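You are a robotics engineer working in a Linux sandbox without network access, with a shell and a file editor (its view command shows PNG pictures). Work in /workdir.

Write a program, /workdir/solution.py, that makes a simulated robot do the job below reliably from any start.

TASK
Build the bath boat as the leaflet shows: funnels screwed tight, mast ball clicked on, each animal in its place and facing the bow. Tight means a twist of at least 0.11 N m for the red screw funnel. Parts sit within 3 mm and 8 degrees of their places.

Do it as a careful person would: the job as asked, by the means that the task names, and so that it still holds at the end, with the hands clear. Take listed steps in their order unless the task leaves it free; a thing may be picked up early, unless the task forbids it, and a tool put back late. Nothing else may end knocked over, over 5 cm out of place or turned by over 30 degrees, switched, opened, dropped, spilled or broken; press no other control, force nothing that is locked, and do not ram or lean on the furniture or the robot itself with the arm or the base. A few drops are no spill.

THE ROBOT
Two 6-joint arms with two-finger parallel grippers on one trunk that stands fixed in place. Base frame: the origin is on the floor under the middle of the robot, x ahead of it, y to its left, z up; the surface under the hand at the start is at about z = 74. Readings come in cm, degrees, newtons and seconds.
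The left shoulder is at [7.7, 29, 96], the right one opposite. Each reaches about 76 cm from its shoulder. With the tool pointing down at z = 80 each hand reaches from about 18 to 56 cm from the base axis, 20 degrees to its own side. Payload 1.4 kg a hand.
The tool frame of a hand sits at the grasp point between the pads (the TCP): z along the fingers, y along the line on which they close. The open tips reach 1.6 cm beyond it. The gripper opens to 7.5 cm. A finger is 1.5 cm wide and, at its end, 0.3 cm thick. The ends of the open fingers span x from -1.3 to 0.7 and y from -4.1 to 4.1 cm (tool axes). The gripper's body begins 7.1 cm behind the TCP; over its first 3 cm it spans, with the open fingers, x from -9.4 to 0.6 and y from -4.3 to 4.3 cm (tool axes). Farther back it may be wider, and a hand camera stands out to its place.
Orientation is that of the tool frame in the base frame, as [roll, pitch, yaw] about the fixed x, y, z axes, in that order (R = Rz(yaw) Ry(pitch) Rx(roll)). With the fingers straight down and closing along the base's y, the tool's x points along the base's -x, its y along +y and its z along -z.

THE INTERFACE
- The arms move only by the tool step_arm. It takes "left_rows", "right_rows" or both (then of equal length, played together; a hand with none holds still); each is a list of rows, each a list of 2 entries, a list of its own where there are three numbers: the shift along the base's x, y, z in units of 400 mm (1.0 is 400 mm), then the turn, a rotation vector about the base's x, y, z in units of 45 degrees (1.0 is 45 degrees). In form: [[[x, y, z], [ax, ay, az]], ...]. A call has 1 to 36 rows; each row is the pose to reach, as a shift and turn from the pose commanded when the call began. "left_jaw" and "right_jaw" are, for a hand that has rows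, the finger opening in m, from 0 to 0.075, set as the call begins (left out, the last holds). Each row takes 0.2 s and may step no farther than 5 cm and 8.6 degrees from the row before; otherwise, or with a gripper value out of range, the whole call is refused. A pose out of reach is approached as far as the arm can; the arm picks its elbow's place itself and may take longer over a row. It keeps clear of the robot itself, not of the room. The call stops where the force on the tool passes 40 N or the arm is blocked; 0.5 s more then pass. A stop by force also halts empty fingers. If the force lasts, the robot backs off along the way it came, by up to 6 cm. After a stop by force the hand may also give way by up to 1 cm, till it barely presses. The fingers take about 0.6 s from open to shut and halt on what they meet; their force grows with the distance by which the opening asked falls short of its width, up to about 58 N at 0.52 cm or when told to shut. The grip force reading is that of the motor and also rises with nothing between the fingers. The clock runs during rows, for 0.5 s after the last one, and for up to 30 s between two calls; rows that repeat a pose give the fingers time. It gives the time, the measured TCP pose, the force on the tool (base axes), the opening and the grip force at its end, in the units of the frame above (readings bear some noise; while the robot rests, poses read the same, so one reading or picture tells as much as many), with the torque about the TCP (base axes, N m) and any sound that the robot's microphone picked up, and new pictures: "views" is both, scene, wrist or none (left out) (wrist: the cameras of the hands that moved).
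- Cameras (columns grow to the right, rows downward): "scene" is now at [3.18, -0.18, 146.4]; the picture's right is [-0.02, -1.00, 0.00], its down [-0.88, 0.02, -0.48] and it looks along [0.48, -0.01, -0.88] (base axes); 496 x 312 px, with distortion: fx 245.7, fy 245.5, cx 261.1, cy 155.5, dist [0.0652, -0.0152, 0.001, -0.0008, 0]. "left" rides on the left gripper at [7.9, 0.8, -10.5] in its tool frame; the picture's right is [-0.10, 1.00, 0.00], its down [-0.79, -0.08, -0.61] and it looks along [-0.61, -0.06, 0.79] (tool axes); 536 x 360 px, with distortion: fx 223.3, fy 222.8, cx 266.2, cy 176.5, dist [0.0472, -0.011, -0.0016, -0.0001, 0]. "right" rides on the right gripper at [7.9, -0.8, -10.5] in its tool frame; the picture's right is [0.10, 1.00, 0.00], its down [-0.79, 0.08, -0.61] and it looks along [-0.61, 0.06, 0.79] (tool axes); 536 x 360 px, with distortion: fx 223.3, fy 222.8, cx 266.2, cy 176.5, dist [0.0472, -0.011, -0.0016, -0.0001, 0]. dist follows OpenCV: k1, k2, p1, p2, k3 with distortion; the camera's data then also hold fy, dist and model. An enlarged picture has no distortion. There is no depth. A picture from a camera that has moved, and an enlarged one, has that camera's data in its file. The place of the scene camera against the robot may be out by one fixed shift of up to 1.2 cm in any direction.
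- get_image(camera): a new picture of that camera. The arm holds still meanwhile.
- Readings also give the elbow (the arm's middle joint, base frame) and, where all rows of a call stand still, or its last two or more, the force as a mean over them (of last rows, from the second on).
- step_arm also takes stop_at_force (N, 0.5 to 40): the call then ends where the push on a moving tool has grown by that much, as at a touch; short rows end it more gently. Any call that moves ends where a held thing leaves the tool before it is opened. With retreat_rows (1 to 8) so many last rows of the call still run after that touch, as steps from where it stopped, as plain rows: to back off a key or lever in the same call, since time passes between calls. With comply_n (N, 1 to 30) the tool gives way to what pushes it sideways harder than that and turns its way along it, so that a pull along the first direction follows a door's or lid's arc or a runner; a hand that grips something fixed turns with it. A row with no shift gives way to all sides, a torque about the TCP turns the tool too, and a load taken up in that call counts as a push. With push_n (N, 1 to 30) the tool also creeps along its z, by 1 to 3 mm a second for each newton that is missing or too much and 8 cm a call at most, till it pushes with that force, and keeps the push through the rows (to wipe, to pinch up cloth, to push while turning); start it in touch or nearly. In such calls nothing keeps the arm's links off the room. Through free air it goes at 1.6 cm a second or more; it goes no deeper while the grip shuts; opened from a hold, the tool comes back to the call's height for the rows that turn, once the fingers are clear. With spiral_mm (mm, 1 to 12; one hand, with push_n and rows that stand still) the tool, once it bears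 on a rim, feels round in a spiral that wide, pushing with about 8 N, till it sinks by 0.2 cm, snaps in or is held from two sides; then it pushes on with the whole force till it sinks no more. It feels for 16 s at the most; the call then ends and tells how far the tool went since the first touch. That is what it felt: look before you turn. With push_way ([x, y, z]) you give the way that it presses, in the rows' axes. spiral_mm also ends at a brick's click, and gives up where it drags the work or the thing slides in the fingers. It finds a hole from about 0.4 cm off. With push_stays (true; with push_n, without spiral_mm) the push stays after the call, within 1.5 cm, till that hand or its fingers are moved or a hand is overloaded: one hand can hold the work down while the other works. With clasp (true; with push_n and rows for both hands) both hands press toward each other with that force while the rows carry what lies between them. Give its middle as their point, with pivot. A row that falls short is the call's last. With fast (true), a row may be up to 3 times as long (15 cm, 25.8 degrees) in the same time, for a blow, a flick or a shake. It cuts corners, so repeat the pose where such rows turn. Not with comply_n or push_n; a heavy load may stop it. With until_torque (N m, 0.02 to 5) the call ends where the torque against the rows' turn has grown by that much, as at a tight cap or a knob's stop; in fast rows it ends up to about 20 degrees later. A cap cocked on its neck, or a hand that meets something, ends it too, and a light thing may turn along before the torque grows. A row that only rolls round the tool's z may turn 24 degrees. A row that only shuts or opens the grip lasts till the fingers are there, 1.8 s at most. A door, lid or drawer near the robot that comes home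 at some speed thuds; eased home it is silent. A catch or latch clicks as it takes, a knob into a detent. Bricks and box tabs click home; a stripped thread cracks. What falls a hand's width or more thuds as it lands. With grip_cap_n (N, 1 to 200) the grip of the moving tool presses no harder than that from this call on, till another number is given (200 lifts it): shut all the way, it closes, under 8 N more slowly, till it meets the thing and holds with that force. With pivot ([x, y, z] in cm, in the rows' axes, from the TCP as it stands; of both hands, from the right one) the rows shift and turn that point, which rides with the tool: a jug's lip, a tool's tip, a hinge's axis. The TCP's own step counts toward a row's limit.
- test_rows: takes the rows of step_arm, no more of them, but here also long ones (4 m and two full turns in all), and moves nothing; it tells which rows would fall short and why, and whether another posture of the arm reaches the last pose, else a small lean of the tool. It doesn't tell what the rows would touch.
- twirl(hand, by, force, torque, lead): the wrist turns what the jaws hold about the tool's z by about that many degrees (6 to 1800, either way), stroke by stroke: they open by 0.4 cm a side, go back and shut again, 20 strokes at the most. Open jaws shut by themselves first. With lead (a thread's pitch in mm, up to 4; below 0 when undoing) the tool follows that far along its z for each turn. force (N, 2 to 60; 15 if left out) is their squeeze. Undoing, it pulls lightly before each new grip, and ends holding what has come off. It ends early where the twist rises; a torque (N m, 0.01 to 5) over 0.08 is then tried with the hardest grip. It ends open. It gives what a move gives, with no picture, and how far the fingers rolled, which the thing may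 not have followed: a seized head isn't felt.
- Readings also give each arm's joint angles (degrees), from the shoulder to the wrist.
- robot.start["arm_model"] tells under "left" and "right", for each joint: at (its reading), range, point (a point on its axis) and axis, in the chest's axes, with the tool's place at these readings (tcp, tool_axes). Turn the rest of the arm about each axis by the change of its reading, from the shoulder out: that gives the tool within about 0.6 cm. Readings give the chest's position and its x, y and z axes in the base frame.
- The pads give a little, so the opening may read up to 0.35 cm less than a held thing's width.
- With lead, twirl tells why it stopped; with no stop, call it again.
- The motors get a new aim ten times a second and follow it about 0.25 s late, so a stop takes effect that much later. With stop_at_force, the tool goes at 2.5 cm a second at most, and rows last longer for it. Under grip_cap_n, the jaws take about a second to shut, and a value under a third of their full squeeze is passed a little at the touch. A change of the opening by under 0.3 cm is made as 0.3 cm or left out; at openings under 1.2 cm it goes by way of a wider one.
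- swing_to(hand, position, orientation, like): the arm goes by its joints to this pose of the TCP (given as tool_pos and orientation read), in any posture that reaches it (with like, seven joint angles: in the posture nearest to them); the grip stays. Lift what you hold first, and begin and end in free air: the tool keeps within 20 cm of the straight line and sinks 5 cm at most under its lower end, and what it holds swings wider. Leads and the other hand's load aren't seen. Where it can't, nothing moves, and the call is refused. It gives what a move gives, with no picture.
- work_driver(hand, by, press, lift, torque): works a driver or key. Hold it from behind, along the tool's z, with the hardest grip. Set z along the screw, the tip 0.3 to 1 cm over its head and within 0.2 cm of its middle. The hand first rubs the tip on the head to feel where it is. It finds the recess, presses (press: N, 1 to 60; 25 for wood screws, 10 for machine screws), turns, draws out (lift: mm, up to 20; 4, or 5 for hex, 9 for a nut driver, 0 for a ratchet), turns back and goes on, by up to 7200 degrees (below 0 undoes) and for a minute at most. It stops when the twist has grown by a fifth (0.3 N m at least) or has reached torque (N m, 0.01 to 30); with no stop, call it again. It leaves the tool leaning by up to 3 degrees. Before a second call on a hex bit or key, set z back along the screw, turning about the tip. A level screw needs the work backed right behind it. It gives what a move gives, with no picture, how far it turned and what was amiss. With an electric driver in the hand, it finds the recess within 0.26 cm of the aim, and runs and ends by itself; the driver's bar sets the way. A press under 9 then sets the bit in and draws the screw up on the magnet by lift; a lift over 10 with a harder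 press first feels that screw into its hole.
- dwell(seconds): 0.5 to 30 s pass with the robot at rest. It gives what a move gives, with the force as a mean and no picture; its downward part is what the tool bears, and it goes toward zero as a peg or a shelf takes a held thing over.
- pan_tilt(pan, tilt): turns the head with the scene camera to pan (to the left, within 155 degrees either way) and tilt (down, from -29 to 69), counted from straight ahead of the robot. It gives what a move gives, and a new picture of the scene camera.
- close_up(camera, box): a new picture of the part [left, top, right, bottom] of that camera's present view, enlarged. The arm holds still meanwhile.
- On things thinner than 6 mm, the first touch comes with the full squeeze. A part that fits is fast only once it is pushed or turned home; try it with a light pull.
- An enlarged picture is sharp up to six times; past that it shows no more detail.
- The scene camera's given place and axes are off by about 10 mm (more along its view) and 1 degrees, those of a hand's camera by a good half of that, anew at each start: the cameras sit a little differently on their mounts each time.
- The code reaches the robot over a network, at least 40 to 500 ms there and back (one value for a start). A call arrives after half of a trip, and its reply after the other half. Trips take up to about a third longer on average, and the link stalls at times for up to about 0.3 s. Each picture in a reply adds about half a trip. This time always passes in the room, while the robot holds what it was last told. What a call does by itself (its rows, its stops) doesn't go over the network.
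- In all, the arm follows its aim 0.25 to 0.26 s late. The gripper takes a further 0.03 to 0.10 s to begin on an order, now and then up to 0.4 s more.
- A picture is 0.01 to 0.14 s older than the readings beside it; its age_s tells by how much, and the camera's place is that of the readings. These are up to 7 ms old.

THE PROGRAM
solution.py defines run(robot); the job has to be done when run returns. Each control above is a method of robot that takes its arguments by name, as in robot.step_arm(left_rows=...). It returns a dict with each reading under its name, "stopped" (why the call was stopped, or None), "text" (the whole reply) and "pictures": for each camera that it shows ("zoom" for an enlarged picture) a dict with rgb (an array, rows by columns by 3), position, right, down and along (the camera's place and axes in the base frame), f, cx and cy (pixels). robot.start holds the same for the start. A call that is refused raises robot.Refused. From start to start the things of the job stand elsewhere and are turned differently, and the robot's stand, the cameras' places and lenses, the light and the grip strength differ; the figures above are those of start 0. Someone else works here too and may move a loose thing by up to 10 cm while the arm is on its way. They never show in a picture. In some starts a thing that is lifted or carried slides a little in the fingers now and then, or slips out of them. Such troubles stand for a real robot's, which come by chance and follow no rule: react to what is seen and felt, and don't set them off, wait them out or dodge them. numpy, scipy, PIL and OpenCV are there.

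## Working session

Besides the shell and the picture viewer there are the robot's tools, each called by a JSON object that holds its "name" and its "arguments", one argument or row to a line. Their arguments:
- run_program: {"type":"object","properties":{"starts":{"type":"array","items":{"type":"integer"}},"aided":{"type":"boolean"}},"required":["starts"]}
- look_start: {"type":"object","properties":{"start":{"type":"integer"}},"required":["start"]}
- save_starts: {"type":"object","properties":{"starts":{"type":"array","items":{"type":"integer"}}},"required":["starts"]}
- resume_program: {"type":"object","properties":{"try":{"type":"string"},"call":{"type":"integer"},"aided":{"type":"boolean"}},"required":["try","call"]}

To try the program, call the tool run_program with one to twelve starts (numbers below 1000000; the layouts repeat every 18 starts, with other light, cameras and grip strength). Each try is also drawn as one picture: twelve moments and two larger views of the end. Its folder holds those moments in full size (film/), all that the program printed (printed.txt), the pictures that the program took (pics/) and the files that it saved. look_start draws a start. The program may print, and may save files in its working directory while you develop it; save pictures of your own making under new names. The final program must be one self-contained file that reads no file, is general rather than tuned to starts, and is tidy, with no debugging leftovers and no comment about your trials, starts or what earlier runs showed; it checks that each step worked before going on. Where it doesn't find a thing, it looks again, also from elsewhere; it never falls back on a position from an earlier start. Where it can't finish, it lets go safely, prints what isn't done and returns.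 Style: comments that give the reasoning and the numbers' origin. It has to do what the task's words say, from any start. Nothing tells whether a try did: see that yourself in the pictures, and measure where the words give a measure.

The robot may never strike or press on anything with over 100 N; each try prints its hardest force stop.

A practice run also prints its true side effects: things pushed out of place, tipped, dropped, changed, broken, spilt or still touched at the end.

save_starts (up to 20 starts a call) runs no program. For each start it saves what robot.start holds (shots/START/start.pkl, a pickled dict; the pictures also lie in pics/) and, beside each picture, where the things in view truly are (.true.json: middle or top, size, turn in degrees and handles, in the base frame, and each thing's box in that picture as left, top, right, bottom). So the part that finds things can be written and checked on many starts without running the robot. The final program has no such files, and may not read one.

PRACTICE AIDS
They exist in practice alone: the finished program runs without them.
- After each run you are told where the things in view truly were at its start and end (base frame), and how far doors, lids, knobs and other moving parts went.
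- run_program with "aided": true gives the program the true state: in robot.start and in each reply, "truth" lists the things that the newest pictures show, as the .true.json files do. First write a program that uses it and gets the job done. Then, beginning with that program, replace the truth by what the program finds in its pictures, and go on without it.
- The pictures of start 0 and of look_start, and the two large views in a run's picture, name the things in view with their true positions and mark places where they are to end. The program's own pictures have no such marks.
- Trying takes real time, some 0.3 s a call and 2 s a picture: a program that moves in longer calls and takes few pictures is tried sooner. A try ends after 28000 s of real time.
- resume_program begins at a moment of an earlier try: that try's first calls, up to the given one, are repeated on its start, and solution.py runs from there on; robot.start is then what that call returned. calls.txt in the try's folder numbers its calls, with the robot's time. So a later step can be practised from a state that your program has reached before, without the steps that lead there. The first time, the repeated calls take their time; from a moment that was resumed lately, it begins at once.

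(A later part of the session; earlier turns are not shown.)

```bash
cd /workdir && cat src/70_handling.py
```

```text
# --------------------------------------------------------------------------
# Picking and placing
# --------------------------------------------------------------------------

PITCH = 0.2          # of the funnels' thread (cm), from how far they sink with each turn
THREAD = 1.2         # and its length
TIGHT = 0.2          # N m: nearly twice what is asked, since the twist is read only roughly
ROLL_FRICTION = 0.08  # what the wrist's torque reads while it turns freely


def hand_over(part, seat, height, aside=(0, 0), yaw=0):
    """The hand's pose with the part that it holds that far over its seat."""
    if seat.support is None:
        return raised(seat.T, height) @ inverse(part.local)
    return seat.T @ upright(*aside, height, yaw) @ inverse(part.local)


class Handler(Seeker):
    def over(self, part, hand):
        """By how much the hand must rise for its fingertips to be level with the part's top."""
        return max(part.points()[:, 2].max() - apply(hand, (0, 0, 1.6))[2], 0) + 0.3

    def grasp(self, part, later):
        """Shuts on the part with the arm and the grip that suit what comes later.
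        Gives the arm, and the hand's pose in the part's axes."""
        kind = part.kind
        for attempt in range(4):
            cost, arm, turn, k = self.best_grip(part, later)
            if cost == np.inf:
                raise Trouble(f'the {part.name} is out of reach')
            planned = part.T @ kind.turns[turn] @ kind.approaches[k]
            self.make_way(arm)
            self.go(arm, lifted(arm, arm.posture(planned), min(self.over(part, planned), 7) + 2.5))
            arm.set_jaws(kind.widths[k] + 2 * SPARE)
            arm.stroke(arm.modelled(arm.target))
            self.refind(arm, part)
            goal = part.T @ kind.turns[turn] @ kind.approaches[k]
            change = difference(goal, planned)
            if (length(change[:3]) < 1.5 and length(change[3:]) < 0.25 * (1 + attempt)
                    and self.pick_costs(arm, part, part.T)[turn, k] < np.inf):
                break
            if self.best_grip(part, {arm: later[arm]})[0] < cost + 2:
                later = {arm: later[arm]}
        else:
            raise Trouble(f"the {part.name} doesn't keep still")
        self.come_down(arm, part, goal)
        miss = inverse(goal) @ arm.hand.T
        arm.set_jaws(0, 6, grip_cap_n=kind.squeeze)
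        trace('grip', part, arm, cost, 'tilt', 180 - lean_of(goal), 'miss', miss[:3, 3], 'width', kind.widths[k], arm.opening,
              np.degrees(arm.q).round())
        if arm.opening < 0.6 * kind.widths[k] - 0.1:
            arm.set_jaws(kind.widths[k] + 2 * SPARE)
            arm.shunned.append(arm.q)
            raise Trouble(f'the fingers missed the {part.name}')
        # The pads centre the part between them and square it up; the rest of the miss stays.
        stays = pose(miss[:3, 3] * (1, 0, 1), rotation(rotation_vector(miss[:3, :3]) * (0, 1, 0)))
        return arm, kind.grips[k] @ stays

    def come_down(self, arm, part, goal):
        """With the elbow nearly straight a stroke may miss by millimetres; the next one allows for that."""
        q, aim = arm.posture(goal), goal
        arm.stroke(arm.modelled(lifted(arm, q, self.over(part, goal) + 0.5)))
        arm.slide(arm.modelled(lifted(arm, q, 0.6)))
        for _ in range(3):
            arm.stroke(aim, free=False)
            miss = (goal - arm.hand.T)[:3, 3]
            trace('come down', part, miss)
            if length(miss) < 0.3:
                break
            aim = shifted(aim, np.clip(0.6 * miss, -0.3, 0.3))
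        arm.settle()
        if length(miss) > 0.75:
            arm.shunned.append(q)
            raise Trouble(f"the fingers don't get round the {part.name}")

    def leave(self, arm, part):
        arm.slide(arm.modelled(lifted(arm, arm.target, min(self.over(part, arm.hand.T), 7) + 1.5)))

    def hold(self, arm, part, grip):
        part.parent, part.local, arm.held = arm.hand, inverse(grip), part
        arm.free_bias, arm.load_width, arm.taken_at, arm.fumbles = arm.bias.copy(), arm.opening, arm.q, 0
        arm.load_doubt, arm.load_support = grip_doubt(part, (0.15, 0.06, 0.15), (1.5, 2, 3)), 0.0

    def pick(self, part, later):
        arm, grip = self.grasp(part, later)
        self.hold(arm, part, grip)
        arm.slide(arm.modelled(lifted(arm, arm.target, 3)))
        self.check_load(arm)
        return arm

    def let_go(self, arm, seat):
        """Opens just enough, and leaves straight upward."""
        part, arm.bias = arm.held, arm.free_bias
        arm.settle()
        arm.set_jaws(arm.opening + 0.2 + 2 * RELEASE)
        part.attach(seat.support)
        part.local = raised(part.local, -max(misfit(part, seat)[0][2], 0) if seat.fall else 0)
        arm.held = None
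        self.leave(arm, part)

    def tow_plan(self):
        """A better site to which the boat can slide freely, one of the parts that the posts
        run through as a handle, and what that handle's grips cost on the way."""
        hull, start = self.hull, self.hull.local
        handles = [part for part in self.parts if part.done and part.name in ('hull', 'deck', 'cabin', 'roof')]
        for site in self.building_sites()[:150:3]:
            way = np.array([between(start, site, share) for share in np.linspace(0, 1, 30)])
            room = self.standing_room(hull, way)[0]
            if awkwardness(site) < awkwardness(start) - 0.5 and room.min() > min(room[0], 1) - 0.2:
                later = {handle: dict.fromkeys(self.free_arms(), 0) for handle in handles}
                for hull.local, handle, arm in itertools.product(way[14::15], handles, self.free_arms()):
                    later[handle][arm] += self.pick_costs(arm, handle, handle.T)
                hull.local = start
                costs = {handle: self.best_grip(handle, later[handle])[0] for handle in handles}
                handle = min(costs, key=costs.get)
                if costs[handle] < np.inf:
                    return site, handle, later[handle]

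    def tow(self, site, handle, later):
        hull = self.hull
        arm, _ = self.grasp(handle, later)
        start, hold = hull.local, inverse(hull.local) @ arm.hand.T
        self.site, self.boat_moved = site, True
        try:
            arm.follow([arm.posture(between(start, site, share) @ hold) for share in np.linspace(0, 1, 36)[1:]])
        finally:
            hull.local = levelled(arm.hand.T @ inverse(hold))
            arm.settle()
            arm.set_jaws(arm.opening + 2 * SPARE)
        trace('tow', handle, arm, start, site, hull.local)
        self.leave(arm, handle)

    def trim(self, pennant):
        """Under the ball the pennant can't be lifted any more. The fingers turn it
        by closing on its flag where that ought to be, 20 degrees at a time."""
        seat, opening = self.seat(pennant), 4.0

        def pinches():
            turn = misfit(pennant, seat)[2]
            return seat.T @ upright(0, 0, 0, turn - np.clip(turn, -20, 20)) @ np.array(
                [row[0] for row in grips((-2.9, 0, 2.3), 0, (0, 180), (0.6,))])

        costs = [posture_costs(arm, pinches(), opening, self.obstacles(arm, pennant), 0) for arm in self.arms]
        number, k = np.unravel_index(np.argmin(costs), np.shape(costs))
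        arm = self.arms[number]
        if np.min(costs) == np.inf:
            raise Trouble("the pennant's flag is out of reach")
        self.make_way(arm)
        self.go(arm, lifted(arm, arm.posture(pinches()[k]), 4))
        arm.set_jaws(opening)
        arm.stroke(arm.modelled(arm.target))
        self.refind(arm, pennant)
        self.come_down(arm, pennant, pinches()[k])
        arm.set_jaws(0.25, 6)
        pennant.local = pennant.local @ upright(0, 0, 0, -np.clip(misfit(pennant, seat)[2], -20, 20))
        arm.set_jaws(opening)
        self.leave(arm, pennant)

    def draw_near(self, buoy):
        """A buoy that lies beyond a grip's reach is drawn closer with the shut fingertips, which
        bear on its near side with 3 N."""

        def choice(arms):
            costs = np.array([self.hook_costs(arm, buoy) for arm in arms])
            if costs.min() == np.inf:
                raise Trouble('the buoy is out of reach')
            number, *k = np.unravel_index(costs.argmin(), costs.shape)
            return arms[number], tuple(k)

        arm, k = choice(self.free_arms())
        self.make_way(arm)
        self.go(arm, lifted(arm, arm.posture(hooks(buoy, 0)[k]), 3.5))
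        arm.set_jaws(5)
        arm.stroke(arm.modelled(arm.target))
        self.refind(arm, buoy)
        _, k = choice([arm])
        way = [hooks(buoy, drawn)[k] for drawn in np.linspace(0, DRAW, 21)]
        arm.set_jaws(0, 6, grip_cap_n=10)
        self.come_down(arm, buoy, way[0])
        arm.bear([1, 2, 3])
        arm.follow([arm.posture(T) for T in way[1:]], force=3)
        buoy.local = shifted(buoy.local, (way[-1] - way[0])[:3, 3])
        trace('drawn', buoy, arm, k, buoy.T)
        self.leave(arm, buoy)

    def place(self, arm, seat):
        part = arm.held
        costs = self.place_costs(arm, part, seat).ravel()
        if costs.min() == np.inf:
            raise Trouble(f"the {part.name} can't be put in place as it is held")
        part.local = part.local @ inverse(part.kind.turns[costs.argmin()])   # a turn that leaves it as it is
        goal = functools.partial(hand_over, part, seat)
        self.make_way(arm)
        if seat.support is not None:
            self.check_boat()
        self.go(arm, lifted(arm, arm.posture(goal(seat.entry + 1)), 2))
        arm.stroke(goal(seat.entry + 1), tip=apply(part.T, seat.point))
        if seat.support is not None or part.kind.rests:
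            self.watch(arm, seat, goal)
        if seat.support is None:
            self.check_load(arm)
            arm.stroke(goal(0.7))
            arm.slide(goal(-0.3), 0.3)
        else:
            part.support, part.home = seat.support, seat.local
            self.hover(arm, seat, goal)
            {'funnel': self.screw, 'ball': self.click}.get(part.name, self.insert)(arm, seat, goal)
        self.finish(arm, seat)

    def watch(self, arm, seat, goal):
        """Has the other hand look on while this one puts its part in and leaves again."""
        ends = [arm.posture(goal(0, yaw=-angle)) for angle in range(0, SWEEP * (arm.held.name == 'funnel') + 1, 30)]
        self.post_observer(arm, arm.held, apply(raised(seat.T, seat.entry), seat.point),
                           ends[:1] + [lifted(arm, q, max(9, seat.entry + 3)) for q in ends])

    def finish(self, arm, seat):
        part = arm.held
        self.let_go(arm, seat)
        if part.done:   # felt to be tight, or heard to click
            part.local = part.home
        else:
            self.confirm(arm, part, seat)
        if self.observer is not None:
            self.park(self.observer)

    def hover(self, arm, seat, goal):
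        """Brings the held part to rest just over its seat."""
        for attempt in range(4):
            shift, lean, turn = self.measure(arm, seat)
            if attempt and length(shift[:2]) < 0.15 and lean < 2 and abs(turn) < 2:
                break
            if self.place_costs(arm, arm.held, seat).ravel()[0] == np.inf and (lean > 6 or abs(turn) > 6):
                raise Trouble(f'the {arm.held.name} has shifted too far in the fingers')
            arm.stroke(goal(seat.entry + 0.7), tip=apply(arm.held.T, seat.point))

    def enter(self, arm, seat, goal, entered):
        """Comes down, with 2 N at most, till the part has entered. A miss leaves it resting on
        the rim, where it is measured to aim better. Gives the aim that worked."""
        part, aside = arm.held, np.zeros(2)
        for attempt in range(12):
            # The cameras may be half a millimetre out, so later tries feel round their aim.
            probe = 0.03 * math.sqrt(max(attempt - 2, 0)) * np.array([math.cos(2.4 * attempt), math.sin(2.4 * attempt)])
            arm.stroke(goal(seat.entry - 0.6, aside + probe), free=False, tip=apply(part.T, seat.point))
            trace('try', part, attempt, *misfit(part, seat), 'entry', seat.entry, 'aside', aside, probe)
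            shift = self.measure(arm, seat)[0]
            if entered(shift):
                return aside + probe
            aside -= np.clip(0.3 * (shift[:2] - probe), -0.1, 0.1)
        arm.fumbles += 1
        arm.shunned.append(arm.q)
        raise Trouble(f"the {part.name} doesn't find its place")

    def insert(self, arm, seat, goal):
        def entered(shift):
            return shift[2] < seat.entry - 0.28 and length(shift[:2]) < 0.4

        def down(shift):
            return shift[2] < seat.fall + 0.2

        for attempt in range(4):
            if not entered(misfit(arm.held, seat)[0]):
                aside = self.enter(arm, seat, goal, entered)
                if not (seat.fall and down(misfit(arm.held, seat)[0])):
                    arm.slide(goal(seat.fall or -0.4, aside), 0.4)
            else:   # it binds on the way, so it is drawn back a little and set straight
                arm.stroke(goal(seat.fall - 0.2 - 0.2 * attempt), free=False)
            trace('down', arm.held, *misfit(arm.held, seat))
            if down(misfit(arm.held, seat)[0]) or down(self.measure(arm, seat)[0]):
                return
        raise Trouble(f"the {arm.held.name} doesn't go down")

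    def click(self, arm, seat, goal):
        """Presses the ball on, harder and harder till it is heard to take."""
        self.enter(arm, seat, goal, lambda shift: shift[2] < seat.entry - 0.4 and length(shift[:2]) < 0.2)
        arm.settle()
        arm.set_jaws(0, 3, grip_cap_n=FULL_SQUEEZE)
        for force in range(4, 33, 4):
            reply = arm.bear([force - 2, force, force])
            trace('press', force, *misfit(arm.held, seat), np.degrees(arm.q - arm.target).round(1))
            heard = 'snap' in reply['text'] or 'click' in reply['text']
            if heard:
                break
        arm.bear(np.linspace(force, 0, 5))
        arm.held.done = heard or self.measure(arm, seat)[0][2] < 0.15
        if not arm.held.done:
            arm.fumbles += 1
            raise Trouble("the ball doesn't click on")

    def screw(self, arm, seat, goal):
        rests = []

        def centred(shift):
            """The post's tip centres the funnel. Where the cameras are a millimetre out, that
            shows in two tries that end at the same place."""
            rests.append(shift[:2])
            steady = len(rests) > 1 and length(rests[-1] - rests[-2]) < 0.06
            return length(shift[:2]) < (0.16 if steady else 0.08)

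        self.enter(arm, seat, goal, centred)
        self.run_down(arm, seat, goal, THREAD)

    def screw_further(self, funnel):
        """Takes a funnel anew that was let go on its thread."""
        seat = Seat(funnel.support, funnel.home)

        def set_on_post():
            funnel.local = raised(seat.local, np.clip(misfit(funnel, seat)[0][2], 0, THREAD))
            return misfit(funnel, seat)[0][2]

        set_on_post()
        arm, _ = self.grasp(funnel, {arm: self.place_costs(arm, funnel, seat) for arm in self.free_arms()})
        height = set_on_post()
        self.hold(arm, funnel, inverse(funnel.T) @ arm.hand.T)
        goal = functools.partial(hand_over, funnel, seat)
        self.watch(arm, seat, goal)
        self.run_down(arm, seat, goal, height)
        self.finish(arm, seat)

    def run_down(self, arm, seat, goal, height):
        """Turns the funnel down in half turns of the hand, then tightens it. Once it is on the
        thread it counts as part of the boat: if the hand rose with it, the boat would come along."""
        part, drifts = arm.held, {looker: looker.drift for looker in self.lookers(arm)}

        def turn(angles, **options):
            """Gives whether the hand got there."""
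            try:
                arm.follow([arm.posture(goal(height + PITCH * angle / 360, yaw=angle)) for angle in angles], **options)
            except Stopped:
                return False
            return True

        def tighten():
            """The boat would turn along at 0.13 N m; 10 N from above hold it for three times that."""
            arm.bear([3, 6, 10])
            twists = [0, 0]
            for angle in range(-3, -90, -3):
                if min(twists[-2:]) > TIGHT or not turn([angle + 1.5, angle], force=10):
                    break
                twists.append(arm.twist - ROLL_FRICTION)
                trace('tighten', angle, arm.twist, np.degrees(arm.q - arm.target).round(1))
            arm.settle()
            arm.bear([6, 3, 0])
            return min(twists[-2:]) > TIGHT

        home, misgivings = False, 0
        for _ in range(18):   # twelve half turns are needed
            yaw = yaw_of(arm.hand.T)
            if home and height < 0.25:
                part.slack = not tighten()
                if not part.slack:
                    return
                misgivings += 1
            else:   # slowly near the end, since the stop comes a quarter of a second late
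                home = not turn(np.linspace(0, -SWEEP, 24 if height > 0.3 else 46)[1:], force=1.5, until_torque=0.06)
            part.done = part.slack = True
            angle = wrapped(yaw_of(arm.hand.T) - yaw + 90) - 90
            height = max(height + PITCH * angle / 360, 0)
            seen, support = self.funnel_height(arm, seat, height, drifts)
            trace('turn', angle, 'twist', arm.twist, 'height', height, seen, support, 'opening', arm.opening)
            if support > 0.55:
                height = seen
            misgivings += (support <= 0.55) + (abs(arm.opening - arm.load_width) > 0.3)
            if misgivings >= 3:
                break
            arm.settle()
            arm.set_jaws(arm.load_width + 2 * SPARE)
            turn(np.linspace(angle, 0, 24))
            with contextlib.suppress(Stopped):
                arm.stroke(goal(height))
            arm.settle()
            arm.set_jaws(0, 6, grip_cap_n=40 if home else 12)
        raise Trouble("a funnel doesn't get tight")
```

```bash
cd /workdir && cat src/65_watch.py; diff src/25_shapes.py backup/src_before_038/25_shapes.py; diff src/60_planner.py backup/src_before_038/60_planner.py; diff src/40_vision.py backup/src_before_038/40_vision.py
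```

```text
# --------------------------------------------------------------------------
# Measuring while working: the hand, what it holds and the boat against each other
# --------------------------------------------------------------------------

def grip_doubt(part, shift, turn):
    """Doubt of a held part's pose in the hand's axes: it turns about the pads. No camera can
    tell how the ball is turned, so that is taken to stay as it was picked up."""
    return about_point(spread(shift, 0.05 if part.name == 'ball' else turn), part.local[:3, 3] - (0, 0, 1))


def levelled(T):
    return upright(T[0, 3], T[1, 3], TABLE, yaw_of(T))


def spun(wheel, angles):
    """The wheel's pose after each of these turns about its axle."""
    return [wheel @ pose(AXLE, about('y', angle)) @ pose(-AXLE) for angle in angles]


def misfit(part, seat):
    """How far the part is from its seat: the shift of its entering point in the seat's axes,
    its lean and its turn."""
    T = inverse(seat.T) @ part.T
    turn = 0.0 if part.kind.symmetry == ROUND else wrapped(yaw_of(T), part.kind.symmetry)
    return apply(T, seat.point) - seat.point, lean_of(T), turn


def seated(part, seat):
    """Within the task's 3 mm and 8 degrees, less what the cameras may be out. Once a part is
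    down, its seat leaves it 2 mm of play at most, so sideways a rough check will do."""
    shift, lean, turn = misfit(part, seat)
    return abs(shift[2]) < 0.22 and length(shift[:2]) < 0.35 and lean < 6 and abs(turn) < 6


class Watcher(Planner):
    def make_way(self, arm):
        if self.other(arm).held is None:
            self.park(self.other(arm))

    def boat_points(self, target):
        """Points of the boat near the target, and the target itself."""
        points = np.vstack([target] + [part.points() for part in self.parts if part.done])
        return points[np.linalg.norm(points - target, axis=1) < (6 if self.deck.done else 12)]

    def post_observer(self, arm, part, target, postures):
        """One camera is unsure of distances and of a part's lean. So the free hand looks on
        from the side, clear of all the postures that the working arm is going to take."""
        other = self.other(arm)
        if other.held is None:
            columns = np.vstack([self.columns(other), arm_columns(arm, postures)])
            _, q = self.viewpoint(other, target, (15, 45), [part.points(), self.boat_points(target)], columns,
                                  unit(target - arm.camera.T[:3, 3]))
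            trace('observer', other, _, q if q is None else np.degrees(q).round())
            if q is not None:
                self.go(other, q)
                other.stroke(other.modelled(q))
                self.observer = other

    def lookers(self, arm):
        return [arm] + [self.observer] * (self.observer is not None)

    def look(self, arm, points):
        """The whole picture and an enlargement of the points, from this hand and from its observer."""
        return [picture for looker in self.lookers(arm) for picture in (looker.eye.whole(), looker.eye.zoom(points, 1))]

    def fit(self, doubts, pictures, things, reaches):
        fit = Fit(doubts, [(pictures, things, self.scenery())], reaches, 160)
        for arm in self.arms:
            arm.keep_drift()
        return fit

    def check_table(self):
        """Someone else works here too: are the loose parts that the head sees still in their places?"""
        blockers = [arm_spheres(arm, arm.q[None], arm.opening, arm.held) for arm in self.arms]
        middles = np.vstack([middles[0] for middles, _ in blockers]
                            + [np.linspace(*arm.linkage.joints(arm.q)[:2], 6) for arm in self.arms])
        radii = np.concatenate([radii for _, radii in blockers] + [[6] * 12]) + 1.5
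        eye = self.head.frame.T[:3, 3]
        loose = [part for part in self.parts if part.known and part.parent is None and not part.done and np.all(
            np.linalg.norm(np.cross(middles - eye, unit(part.T[:3, 3] - eye)), axis=1) > radii + part.kind.girth)]
        for side in (1, -1):
            parts = [part for part in loose if side * part.T[1, 3] >= 0]
            picture = self.head.zoom(np.vstack([part.points() for part in parts]), 3) if parts else None
            for part in parts:
                share = colour_share(picture, part, self.scenery())
                trace('share', part, share, part.share)
                if share < 0.4 * part.share:
                    part.known = False
                part.share = share
        if not all(part.known for part in loose):
            raise Trouble('something has been moved')

    def check_boat(self):
        """The same for the boat, before a hand carries something over it."""
        top = self.deck if self.deck.done else self.hull
        fit = self.fit({self.hull: on_table(0.3, 1)}, [self.head.zoom(top.points(), 2)], [top], (0.6, 0.3))
        support, count = fit.support(top)
        trace('boat', support, count, fit)
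        fit.undo()
        if support < 0.45 and count > 60:
            self.boat_moved = True
            raise Trouble('the boat has been moved')

    def refind(self, arm, part):
        """With the hand over a loose part, see exactly where it is. Someone may have moved it."""
        others, expected = self.scenery(), part.local
        if part.parent is None:
            picture = arm.eye.zoom(part.points(), 2)
            doubts = {arm.hand: self.hand_doubt(arm, 1.5) + spread((0, 0, 0.15))}
            merit = recognise(picture, part, others, 1.8, 12 if part.kind.radius > 10 else 180, doubts)
            if merit < 0.6 and part.kind.rests:   # it may lie otherwise than it seemed from afar
                ground = pose((*apply(expected, part.kind.middle)[:2], apply(expected, part.kind.points)[:, 2].min()))
                merit = recognise(picture, part, others, 2.5, 180, doubts,
                                  [part.local, ground] + [ground @ rest for rest in part.kind.rests])
            if part.name.endswith('body') and standing(part.T):
                square_up(picture, part, others)
            arm.keep_drift()
        else:
            merit = self.locate(arm, part, spread(0.2, 3))
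        trace('refind', part, merit, difference(part.local, expected), lean_of(part.T))
        # Shifted along its length, the deck still shows half of its edges in their places.
        if merit < (0.6 if part is self.deck and not part.done else 0.35):
            part.local = expected
            if part.done:
                self.boat_moved = True
            else:
                part.doubt()
            raise Trouble(f"the {part.name} isn't where it was")

    def see_load(self, arm, pictures, slack):
        """Follow the held part in the fingers. If it no longer fits, it may have slid, swung or
        turned. slack scales the doubt of the observer's pose."""
        part, start = arm.held, arm.held.local
        observer = {looker.hand: self.hand_doubt(looker, slack) for looker in self.lookers(arm)[1:]}

        def attempt(guess, doubt, reaches):
            part.local = guess
            fit = Fit({part: doubt, **observer}, [(pictures, [part], self.scenery())], reaches, 160)
            result = *fit.support(part), part.local, doubt
            trace('attempt', part, result[0], difference(part.local, start), fit)
            fit.undo()
            return result

        best = attempt(start, arm.load_doubt + grip_doubt(part, 0.03, 0.7), (0.3, 0.12, 0.05))
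        if best[1] < 25:   # hidden from this side, so nothing can be told
            return best[-1]
        if best[0] < max(0.9 * arm.load_support, 0.65):
            wide, record = grip_doubt(part, (0.4, 0.15, 0.4), (4, 12, 8)), best[0]
            guesses = [(0, 0, 0), (0.5, 0, 0)]
            guesses += [(0.2, swing, 0) for swing in (14, -14, 30, -30)] * (part.name != 'ball')
            guesses += [(0, 0, 22), (0, 0, -22)] * (part.kind.symmetry != ROUND)
            for number, (slide, swing, spin) in enumerate(guesses):
                if number > 3 and best[0] > 0.6:
                    break
                guess = pose((0, 0, 1 + slide), about('y', swing)) @ pose((0, 0, -1)) @ start @ upright(0, 0, 0, spin)
                result = attempt(guess, wide, (0.7, 0.3, 0.12, 0.05))
                # A wrong pose may fit up to 0.15 better by chance; a true slip gains far more.
                score = result[0] - 0.05 - min(length(difference(result[2], start)[3:]), 0.13)
                if score > record and result[1] > best[1] / 2:
                    best, record = result, score
        arm.load_support, _, part.local, doubt = best
        trace('load', part, arm.load_support, difference(part.local, start))
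        if arm.load_support < 0.3:
            part.local, part.known = start, False
            raise Trouble(f"the {part.name} isn't in the fingers")
        return doubt

    def check_load(self, arm):
        self.see_load(arm, self.look(arm, arm.held.points()), 1.5)

    def boat_doubts(self, things):
        """Takes these parts of the boat to be in their seats, and gives their doubts: the
        boat may have been nudged, and each part on it has a little play."""
        for part in things:
            part.local = levelled(part.local) if part is self.hull else part.home
        return {part: on_table(0.4, 2) if part is self.hull else spread((0.04, 0.04, 0.02), (0.5, 0.5, 1.5))
                for part in things}

    def see_boat(self, arm, pictures, support):
        """Fits the hands and the boat to each other. A held part ties the two hands together.
        Gives the boat's parts that were used, and what doubt is left of all."""
        things = list(dict.fromkeys(support.lineage() + [self.deck] * self.deck.done))
        doubts = {**{looker.hand: self.hand_doubt(looker, 2) for looker in self.lookers(arm)}, **self.boat_doubts(things)}
        held, results = [part for part in self.parts if part.parent is arm.hand], []
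        # A wide search may take a long edge for its neighbour, and a part that has slid misleads.
        for seen, reach in [(things + held, 0.8), (things, 0.3)] + [(things, 0.8)] * len(held):
            fit = Fit(doubts, [(pictures, seen, self.scenery())], (reach, 0.3), 160)
            shares, counts = np.transpose([fit.support(thing) for thing in things])
            results.append((shares @ counts / max(counts.sum(), 1), max(shares[counts > 40], default=1),
                            [frame.local for frame in doubts]))
            fit.undo()
            if results[-1][0] > 0.6:
                break
        trace('see boat', [result[0] for result in results])
        _, clearest, places = max(results, key=lambda result: result[0])
        for frame, local in zip(doubts, places):
            frame.local = local
        for looker in self.lookers(arm):
            looker.keep_drift()
        if clearest < 0.35:
            self.boat_moved = True
            raise Trouble("the boat isn't where it was")
        return things, {frame: doubt / 4 for frame, doubt in doubts.items()}

    def measure(self, arm, seat):
        """The held part against its seat."""
        part = arm.held
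        near = np.linalg.norm(part.kind.points - seat.point, axis=1) < 6
        pictures = self.look(arm, np.vstack([part.points()[near], apply(raised(seat.T, seat.entry), [seat.point])]))
        things, doubts = self.see_boat(arm, pictures, seat.support)
        grip, doubt = part.local, self.see_load(arm, pictures, 0.5)
        if length(difference(part.local, grip)[:3]) > 0.25:   # it has slipped, which has misled the first fit
            self.see_boat(arm, pictures, seat.support)
        fit = self.fit({part: doubt, **doubts}, pictures, [part] + things, (0.15, 0.06))
        arm.load_doubt = fit.doubt(part)
        trace('measure', part, *misfit(part, seat), ['%.2f' % fit.support(thing)[0] for thing in [part] + things],
              'drift', *[looker.drift[:3] for looker in self.lookers(arm)], fit)
        return misfit(part, seat)

    def locate(self, arm, part, doubt, guesses=None):
        """A part on the boat, and the boat itself. Gives the share of its edges that were found."""
        pictures = self.look(arm, part.points())
        things, doubts = self.see_boat(arm, pictures, part.parent)
        best = (-1, None)
        for part.local in guesses or [part.local]:
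            fit = self.fit({**doubts, part: doubt}, pictures, things + [part], (0.5, 0.2, 0.08))
            # Nothing sinks below its seat, so a fit that does has taken one edge for another.
            sunk = part.local[2, 3] < part.home[2, 3] - 0.2
            best = max(best, (fit.support(part)[0] * (0.7 if sunk else 1), part.local), key=lambda entry: entry[0])
            trace('locate', part, part.local, fit.support(part)[0], 'hull', fit.support(self.hull)[0], self.hull.T, fit)
            if best[0] > 0.7:
                break
        support, part.local = best
        return support

    def funnel_height(self, arm, seat, guess, drifts):
        """How far the held funnel has still to go down its thread, and how well it was seen. The
        roof leads the fit, since the deck's many long edges are easily confused from here. Each
        look starts from the same drifts of the hands, or the errors of a dozen would add up."""
        part, grip = arm.held, arm.held.local
        roof = next(other for other in self.parts if other.name == 'roof')
        for looker, drift in drifts.items():
            looker.drift = drift
            looker.update_frames()
        part.parent, part.local = seat.support, raised(seat.local, guess)
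        pictures, things = self.look(arm, part.points()), [self.hull, self.deck, roof]
        doubts = {**{looker.hand: self.hand_doubt(looker, 2) for looker in drifts}, **self.boat_doubts(things),
                  part: spread((0.03, 0.03, 0.06), (0.5, 0.5, 0.01))}
        try:
            self.fit(doubts, pictures, [roof, part], (0.8, 0.3))
            fit = self.fit({frame: doubt / 4 for frame, doubt in doubts.items()}, pictures, things + [part], (0.2, 0.08))
            trace('thread', misfit(part, seat)[0], ['%.2f' % fit.support(thing)[0] for thing in [part] + things], self.hull.T,
                  *[looker.drift[:3] for looker in drifts], fit)
            return misfit(part, seat)[0][2], fit.support(part)[0]
        finally:
            part.parent, part.local = arm.hand, grip

    def confirm(self, arm, part, seat):
        """After letting go: is the part where it should be?"""
        if seat.support is None:
            part.local = shifted(seat.T, (part.T - seat.T)[:3, 3] * (1, 1, 0))
            doubts = {part: on_table(0.5, 5), **{looker.hand: self.hand_doubt(looker) for looker in self.lookers(arm)}}
            support = self.fit(doubts, self.look(arm, part.points()), [part], (0.5, 0.2, 0.08)).support(part)[0]
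        elif part.name == 'wheel':   # it may have spun on its axle, which doesn't matter
            doubt = about_point(spread(0.2, (3, 8, 3)), -seat.point)
            support = self.locate(arm, part, doubt, spun(part.home, (0, 15, 30, -15)))
            part.local = pose(apply(part.local, seat.point) - seat.point, about('z', yaw_of(part.local)))
        else:
            support = self.locate(arm, part, spread(0.2, 3), [part.local, part.home, raised(part.home, seat.entry)])
        trace('confirm', part, *misfit(part, seat), support)
        if support < (0.4 if seat.support else 0.25):   # on the table it is measured anew anyway
            part.doubt()
            raise Trouble(f"the {part.name} isn't where it was put")
        if seat.support is not None and not seated(part, seat):
            raise Trouble(f"the {part.name} isn't seated")
88c88
<     T = pose(AXLE, SIDEWAYS)
---
>     T = pose((0, 0, 2.11), SIDEWAYS)
230c230
<             return Seat(hull, pose((-16.8, 0, 1.06)), 3.45, AXLE, 0.8)
---
>             return Seat(hull, pose((-16.8, 0, 1.06)), 3.45, (0, 0, 2.11), 0.8)
79,82d78
<     def ray(self, pixel):
<         """The point at a depth of 1 behind a pixel, in the camera's axes."""
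<         return np.concatenate([(pixel - self.centre) / self.f, np.ones(np.shape(pixel)[:-1] + (1,))], -1)
< 
85c81,82
<         way = self.ray(pixel) @ T[:3, :3].T
---
>         pixel = np.asarray(pixel, float)
>         way = np.concatenate([(pixel - self.centre) / self.f, np.ones(pixel.shape[:-1] + (1,))], -1) @ T[:3, :3].T
```

```bash
cd /workdir && cat src/80_job.py src/90_run.py; cat src/25_shapes.py
```

```text
# --------------------------------------------------------------------------
# The job
# --------------------------------------------------------------------------

# The leaflet's steps.
ORDER = ['hull', 'wheel', 'ballast', 'deck', 'cabin', 'roof', 'funnel', 'funnel', 'mast', 'buoy', 'buoy',
         'pennant', 'ball', 'giraffe body', 'lion body', 'fox body', 'giraffe head', 'lion head', 'fox head']
PATIENCE = 8   # troubles in one step


class Builder(Handler):
    def to_do(self):
        names = ORDER.copy()
        for part in self.parts:
            if part.done and not part.slack:
                names.remove(part.name)
        return names

    def build(self):
        """Takes the steps in their order, and repeats each till it has worked."""
        self.set_up()
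        troubles, shaken, finished = collections.Counter(), not all(part.known for part in self.parts), False
        while not finished:
            left = len(self.to_do())
            try:
                if shaken:
                    self.recover()
                shaken = False
                trace('=====', len(ORDER) + 1 - len(self.to_do()), (self.to_do() + ['end'])[0])
                if self.hull.done and troubles[left] < 4:
                    self.bring_boat_back()
                if self.to_do():
                    self.take_step(self.to_do()[0])
                else:
                    finished = self.check_work()
            except SETBACKS as trouble:
                trace('TROUBLE', trouble)
                troubles[left] += 1
                if troubles[left] > PATIENCE:
                    raise Failure(trouble)
                shaken = True

    def take_step(self, name):
        if name == 'hull':
            self.bring_hull()
        else:
            for arm in self.arms:
                if arm.held is not None and arm.held.name != name:
                    self.put_down(arm, self.seat(self.deck) if arm.held is self.deck else None)
            self.install(name)
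        for arm in self.arms:
            arm.shunned.clear()

    def bring_hull(self):
        """The deck lies where the boat is best built. The right hand holds it aside, in a grip
        with which it can be put down elsewhere, while the left one brings the hull there."""
        hull, deck, right = self.hull, self.deck, self.arms[1]
        sites = self.building_sites()
        if not len(sites):
            raise Trouble('there is no room to build the boat')
        self.site = sites[0]
        if right.held is None:
            first, start = {right: self.pick_costs(right, deck, deck.T).min(0)}, hull.local
            hull.local = self.site
            later = self.later_costs(deck, self.stopover(deck, self.seat(deck), first)[1] or self.seat(deck), [right])
            hull.local = start
            self.pick(deck, later)
        edge = min(apply(T, hull.kind.points)[:, 1].min() for T in (hull.T, self.site))
        aside = lifted(right, right.target, TABLE + 17 - right.hand.T[2, 3])
        while apply(right.modelled(aside) @ deck.local, deck.kind.points)[:, 1].max() > edge - 6:
            aside[0] -= 0.03
        self.go(right, aside)
        self.move(hull, Seat(None, self.site))
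        hull.done = True

    def bring_boat_back(self):
        """If someone has pushed it to the table's edge, or to where it is hard to reach."""
        plan = awkwardness(self.hull.T) > awkwardness(self.site) + 0.7 and self.tow_plan()
        if plan:
            self.tow(*plan)
            self.recover()

    def install(self, name):
        for part in self.parts:
            if part.slack:
                return self.screw_further(part)
        if len(self.free_arms()) == 2:
            self.check_table()
        parts = [part for part in self.parts if part.name == name and not part.done and part.known]
        if not parts:
            raise Trouble(f"the {name} isn't to be seen")
        part = min(parts, key=lambda part: (part.parent is None, part.T[0, 3]))
        seat = self.seat(part)
        if self.holder(part) is None and seated(part, seat) and name != 'funnel':   # it has dropped into place
            part.attach(seat.support)
            part.support, part.home = seat.support, seat.local
        else:
            self.move(part, seat)
        part.done = True

    def move(self, part, seat):
        """From wherever the part stands to the seat, by way of a stopover if no one grip suits both."""
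        for _ in range(5):
            arm = self.holder(part)
            if arm is None:
                self.get_at(part)
                later = self.later_costs(part, seat, self.free_arms())
                cost = self.best_grip(part, later)[0]
                detour, stop = self.stopover(part, seat) if cost > 8 else (np.inf, None)
                arm = self.pick(part, self.later_costs(part, stop, later) if detour + 5 < cost else later)
            cost = self.place_costs(arm, part, seat).min() + 6 * arm.fumbles ** 2
            detour, stop = self.stopover(part, seat) if cost > 9 else (np.inf, None)
            if cost == detour == np.inf:
                if part is not self.deck:   # where that was taken, the hull stands now
                    self.put_back(arm)
                raise Trouble(f"the {part.name} can't be put anywhere as it is held")
            if cost < detour + 5:
                return self.place(arm, seat)
            trace('stopover', part, stop.T, cost, detour)
            self.place(arm, stop)
        raise Trouble(f'no grip brings the {part.name} to its place')

    def get_at(self, part):
        """Sees to it that there is a grip on the part."""
        arms = self.free_arms()
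        if self.make_room(part, lambda: self.best_grip(part, dict.fromkeys(arms, 0))[0]):
            return
        if part.name == 'buoy' and self.make_room(part, lambda: min(self.hook_costs(arm, part).min() for arm in arms)):
            return self.draw_near(part)
        part.doubt()
        raise Trouble(f'the {part.name} is out of reach')

    def make_room(self, part, cost):
        """Puts neighbours of the part elsewhere till the cost is finite. Gives whether it is."""

        def cost_without(others):
            for other in others:
                other.known = False
            result = cost()
            for other in others:
                other.known = True
            return result

        near = [other for other in self.parts if other.known and other.parent is None and not other.done
                and other is not part and length((other.T - part.T)[:3, 3]) < 16]
        while cost() == np.inf:
            if cost_without(near) == np.inf:
                return False
            other = min(near, key=lambda other: (cost_without([other]), length((other.T - part.T)[:3, 3])))
            near.remove(other)
            stop = self.stopover(other, None)[1]
            trace('make room', other, stop and stop.T)
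            if stop is not None:
                self.put_down(self.pick(other, self.later_costs(other, stop, self.free_arms())))
        return True

    def put_down(self, arm, seat=None):
        """Wherever there is room, so that it can be taken again for the seat."""
        self.make_way(arm)
        self.check_load(arm)
        stop = self.stopover(arm.held, seat)[1]
        if stop is not None:
            self.place(arm, stop)

    def check_work(self):
        """The pennant and the heads are loose, and a hand may have brushed them since they were
        put on. Gives whether all are as they should be; if so, the hands are clear."""
        for part in [part for part in self.parts if part.name == 'pennant' or part.name.endswith('head')]:
            seat = self.seat(part)
            arm = self.look_from_above(apply(part.T, (0, 0, part.kind.height)), self.arms)
            if arm is None:
                continue
            self.post_observer(arm, part, apply(part.T, part.kind.middle), [arm.q])
            guesses = [part.local] + [seat.local @ upright(0, 0, 0, yaw) for yaw in (15, -15, 35, -35, 60, -60)]
            support = self.locate(arm, part, spread(0.2, 4), guesses)
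            trace('check', part, *misfit(part, seat), support)
            if part.name == 'pennant':
                if support > 0.4 and abs(misfit(part, seat)[2]) > 4.5:
                    self.trim(part)
                    raise Trouble("the pennant doesn't point aft")
            elif support < 0.4 or not seated(part, seat):
                part.done = False
                if support < 0.4:
                    part.doubt()
                raise Trouble(f"the {part.name} isn't in its place")
        for arm in self.arms:
            self.park(arm)
        return True

    def put_back(self, arm):
        """Whatever the fingers still hold goes back to where it was taken, to be looked for anew."""
        part = arm.held
        if arm.opening > 0.6 * arm.load_width:
            self.go(arm, lifted(arm, arm.taken_at, 3))
            arm.slide(arm.modelled(arm.taken_at))
        part.attach(None)
        part.known, arm.held, arm.bias = False, None, arm.free_bias
        arm.set_jaws(arm.load_width + 2 * SPARE)
        arm.slide(arm.modelled(lifted(arm, arm.target, 3)))

    def recover(self):
        """Back off, see what the hands still hold, and look for whatever is lost."""
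        for arm in self.arms:
            part = arm.held
            if part is not None and part.done:
                self.let_go(arm, Seat(part.support, part.home))
            elif arm.cornered:
                arm.back_off()
            if arm.held is not None and (arm.opening < 0.6 * arm.load_width or not part.known):
                self.put_back(arm)
        lost = self.boat_moved or not all(part.known for part in self.parts)
        for arm in sorted(self.arms, key=lambda arm: (arm.held is not None, -arm.hand.T[2, 3])):
            if self.room(arm, self.columns(arm, other_arm=False)) < 1.5:
                arm.slide(arm.modelled(lifted(arm, arm.target, 3)))
            if lost or arm.held is None:
                self.park(arm)
        if lost:
            self.search()

    def give_up(self):
        """Puts down what the hands hold, and takes them out of the way."""
        for arm in self.arms:
            with contextlib.suppress(*SETBACKS):
                if arm.held is not None and arm.held.done:
                    self.let_go(arm, Seat(arm.held.support, arm.held.home))
                elif arm.held is not None and arm.held.known:
                    self.put_down(arm)
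            with contextlib.suppress(*SETBACKS):
                if arm.held is not None:
                    self.put_back(arm)
                self.park(arm)
def run(robot):
    builder = Builder(robot)
    try:
        builder.build()
        print('The boat is built.')
    except Failure as reason:
        builder.give_up()
        print(f"Stopped: {reason}. Not done: {', '.join(builder.to_do()) or 'the last check'}.")
# --------------------------------------------------------------------------
# The parts' shapes (cm), measured in close-up pictures. Each stands on z = 0;
# on the boat x points to the bow and y to port.
# --------------------------------------------------------------------------

POSTS = (-10.2, -4.8)                                   # x of the hull's two posts
SOCKETS = {'fox': (0.1, 2.8), 'lion': (0.1, -2.8), 'giraffe': (9.7, 0.0)}
FUR = {'fox': 'orange', 'lion': 'tan', 'giraffe': 'yellow'}   # also the colour of its socket
MAST_X = 4.8
DECK_TOP, SOCKET_DEPTH, PEG = 1.40, 1.0, 0.90            # PEG: height of a body's square neck peg
FORWARD = about('y', 90)      # takes a shape's axis to x
SIDEWAYS = about('x', 90)     # takes a shape's y to z


def boat_outline(port_side):
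    half = np.array(port_side, float)
    return np.vstack([half * (1, -1), half[-2::-1]])


GUNWALE = boat_outline([(-14, 6), (2.93, 6), (7.49, 5.19), (11.28, 3.20), (14, 0)])


def hull_shape():
    keel = boat_outline([(-14, 5.04), (1.79, 5.04), (5.80, 4.07), (8.67, 2.33), (11.05, 0)])
    wall = boat_outline([(1, -1), (-0.1, -1), (-0.3, -1), (-0.7, -0.8), (-1.4, 0)]) * 0.45
    s = Shape().loft([level(keel, 0), level(GUNWALE, 4.5), level(GUNWALE + wall, 4.5), level(keel + wall, 0.45)],
                     'blue')
    s.sharp[3 * len(keel):4 * len(keel)] = False
    for x in POSTS:
        s.lathe([(0.49, 0.2), (0.49, 11.97), (0.29, 12.30)], 'blue', pose((x, 0, 0)), 24)
    for y in (2.7, -3.9):
        for side, end in ((-1, -18.5), (1, -14)):
            cheek = [(end, 2.78), (-16.8 + side * 0.45, 2.78), (-16.8 + side * 0.45, 4.08),
                     (-16.8 + side * 0.73, 4.5), (end, 4.5)]
            s.prism(np.array(cheek[::-side]), y, y + 1.2, 'blue', pose(R=SIDEWAYS))
        s.prism(rectangle(4.5, 1.13, -16.25, 2.215), y, y + 1.2, 'blue', pose(R=SIDEWAYS))
    middle, long, wide, rib, stub, top = 1.50, 5.20, 2.40, 0.30, 1.38, 1.25   # the ballast's cradle
    for sx in (1, -1):
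        s.prism(rectangle(rib, wide + 2 * rib, middle + sx * (long + rib) / 2), 0.4, top, 'blue')
        for sy in (1, -1):
            s.prism(rectangle(stub, rib, middle + sx * (long - stub) / 2, sy * (wide + rib) / 2), 0.4, top, 'blue')
    return s


def deck_shape():
    top = DECK_TOP
    s = Shape().prism(GUNWALE, 0, top, 'cream').mark(circle(1.46, MAST_X), top, 'shade', 'cream')
    for side in (1, -1):
        s.prism(rectangle(15.95, 0.46, -5.50, side * 5.61), top, 2.8, 'white')
    for x in POSTS:
        s.mark(circle(0.57, x), top, 'shade', 'cream')
    frame, socket = 3.07, 1.90
    for animal, place in SOCKETS.items():
        s.mark(rectangle(frame, frame, *place), top + 0.01, FUR[animal], 'cream', filled=True)
        s.mark(rectangle(socket, socket, *place), top + 0.02, 'shade', FUR[animal], filled=True)
    return s


def cabin_shape():
    long, wide = 8.77, 5.17
    s = Shape().prism(rectangle(long, wide, radius=0.54), 0, 4, 'white')
    for x in (-2.7, 2.7):
        s.mark(circle(0.57, x), 4, 'shade', 'white')
    for yaw in (0, 90, 180, 270):
        T = upright(0, 0, 2.33, yaw) @ pose(R=FORWARD)
        wall = (wide if yaw % 180 else long) / 2
        for y in np.array([-1, 0, 1] if yaw % 180 else [0]) * 2.60:
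            s.mark(circle(0.86, 0, y, 24), wall + 0.04, 'yellow', 'white', T)
            s.mark(circle(0.58, 0, y, 24), wall + 0.08, 'navy', 'yellow', T)
    return s


def roof_shape():
    s = Shape().prism(rectangle(9.6, 5.8, radius=0.86), 0, 1, 'green')
    for x in (-2.7, 2.7):
        s.mark(circle(0.57, x), 1, 'green', 'green')
    return s


def ballast_shape():
    long, wide, high, bevel = 4.97, 2.17, 1.60, 0.10
    side, lid = rectangle(long, wide, radius=0.18), rectangle(long - 2 * bevel, wide - 2 * bevel, radius=0.1)
    return Shape().loft([level(lid, 0), level(side, bevel), level(side, high - bevel), level(lid, high)], 'steel')


def wheel_shape():
    """It rests on two of its six paddles, with the axle along y."""
    T = pose(AXLE, SIDEWAYS)
    axle, reach, rim, inner = 0.39, 2.38, 2.01, 1.59
    s = Shape().lathe([(axle - 0.1, -4.3), (axle, -4.2), (axle, 4.2), (axle - 0.1, 4.3)], 'white', T, 20)
    s.prism(circle(0.91, n=12), -2.5, 2.5, 'red', T)
    for k in range(6):
        s.prism(rectangle(reach - 0.4, 0.24, reach / 2 + 0.2), -2.5, 2.5, 'red', T @ upright(0, 0, 0, 60 * k))
    for z in (-2.5, 2.3):
        s.ring([(inner, z), (rim, z), (rim, z + 0.2), (inner, z + 0.2)], 'red', T)
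    return s


def funnel_shape():
    foot, cap, band = 1.20, 1.23, 2.57
    return Shape().lathe([(foot, 0), (foot, band), (cap, band + 0.001), (cap, 3.6), (0.9, 3.6)],
                         ['red', 'black', 'black', 'black'])


def ball_shape():
    radius, middle = 1.07, 0.89
    a = np.linspace(math.acos(middle / radius), np.pi, 14)
    return Shape().lathe(np.column_stack([radius * np.sin(a), middle - radius * np.cos(a)]), 'red', creases=False)


def mast_shape():
    foot, step, shaft, shoulder, top = 1.40, 1.52, 0.49, 8.46, 0.32
    return Shape().lathe([(foot, 0), (foot, step), (shaft, step), (shaft, shoulder), (top, shoulder),
                          (top, 12.40), (0.16, 12.7)], 'brown')


def buoy_shape():
    """Its tube is eight-sided."""
    a = np.arange(0.5, 8) * np.pi / 4
    return Shape().ring(list(np.column_stack([1.25 + 0.65 * np.sin(a), 0.6 - 0.65 * np.cos(a)])), 'stripes',
                        creases=False)


def pennant_shape():
    flange, step, tube, bore = 1.10, 0.48, 0.75, 0.37
    s = Shape().lathe([(flange, 0), (flange, step), (tube, step), (tube, 3), (bore, 3), (bore, 1)], 'yellow')
    return s.prism(np.array([(-3.78, 2.08), (-0.6, 0.75), (-0.6, 3.00)]), -0.1, 0.1, 'yellow', pose(R=SIDEWAYS))


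def body_shape(animal):
    profile = [(1.20, 1.00), (1.40, 1.40), (1.40, 2.80), (0.90, 3.80)]
    if animal == 'giraffe':
        profile.append((0.75, profile[-1][1] + 2.2))
    plinth, peg, tip, neck = 1.80, 0.80, 0.66, profile[-1][1]
    s = Shape().prism(rectangle(plinth, plinth), 0, profile[0][1], FUR[animal]).lathe(profile, FUR[animal])
    return s.loft([level(rectangle(peg, peg), neck), level(rectangle(peg, peg), neck + 0.80),
                   level(rectangle(tip, tip), neck + PEG)], FUR[animal])


def head_shape(animal):
    fur = FUR[animal]
    s = Shape().lathe([(0.97, 0), (1.28, 0.34), (1.35, 0.48), (1.42, 1.16), (1.30, 1.88), (0.95, 2.32),
                       (0.62, 2.57), (0, 2.70)], fur, creases=False)
    tip, snout, nose = {'fox': (0.24, 2.29, 2.40), 'giraffe': (0.51, 2.19, 2.20), 'lion': (0.51, 1.70, 1.69)}[animal]
    s.lathe([(0.64, 1.31), (tip, snout)], 'white', pose((0, 0, 0.98), FORWARD), 20, False)
    s.ball((nose, 0, 1.07), 0.21, 'black')
    for side in (1, -1):
        s.ball((1.1, side * 0.6, 1.8), 0.16, 'black')
        if animal == 'fox':
            s.loft([level(circle(0.49, 0, side * 0.76, 12), 2.00), level(circle(0.06, 0, side * 0.75, 12), 3.38)],
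                   fur, creases=False)
        if animal == 'giraffe':
            s.ball((0, side * 1.16, 2.22), 0.29, fur).ball((0, side * 0.42, 3.26), 0.24, 'brown')
            s.prism(circle(0.14, 0, side * 0.41, 10), 2.5, 3.2, fur)
        if animal == 'lion':
            s.ball((0.10, side * 1.14, 2.25), 0.36, fur)
    if animal == 'lion':
        mane = circle(1, n=24) * np.tile([1.78, 1.52], 12)[:, None]
        s.prism(mane, -0.65, -0.05, 'brown', pose((0, 0, 1.80), about('x', -173) @ FORWARD))
    return s


# A finger in the tool's axes, from its root to its tip: z, x of its back and of its front
# (camera) edge, y of its inner and of its outer face.
FINGER = np.array([(-6.45, -7.0, 0.65, 0.41, 2.30), (-3.95, -5.45, 0.62, 0.25, 1.86),
                   (-2.45, -4.05, 0.60, 0.15, 1.25), (-1.25, -2.95, 0.58, 0.08, 0.77),
                   (0.37, -1.55, 0.57, 0.00, 0.49), (1.45, -0.31, 0.54, 0.01, 0.31),
                   (1.60, -0.27, 0.50, 0.06, 0.16)])


def finger_shape(side):
    rings = [level((np.array([(front, inner), (front, outer), (back, min(outer, inner + 0.15)), (back, inner)])
                    * (1, side))[::side], z) for z, back, front, inner, outer in FINGER]
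    s = Shape().loft(rings, ['any'] + ['black'] * (len(rings) - 2))
    s.sharp[:] = False
    return s


def hand_shape():
    """The gripper's body, wrist and camera, only as something that hides other things."""
    s = Shape().prism(rectangle(10.6, 10, -4.1), -11, -6.6, 'any').prism(circle(3.6, -4.4, n=10), -27, -11, 'any')
    s.prism(circle(0.8, n=6), 0, 8.5, 'any', pose((-1.5, 0, -13.2), about('y', 78)))
    return s.prism(rectangle(4, 4.4, 8.3), -13.6, -9.8, 'any')
```

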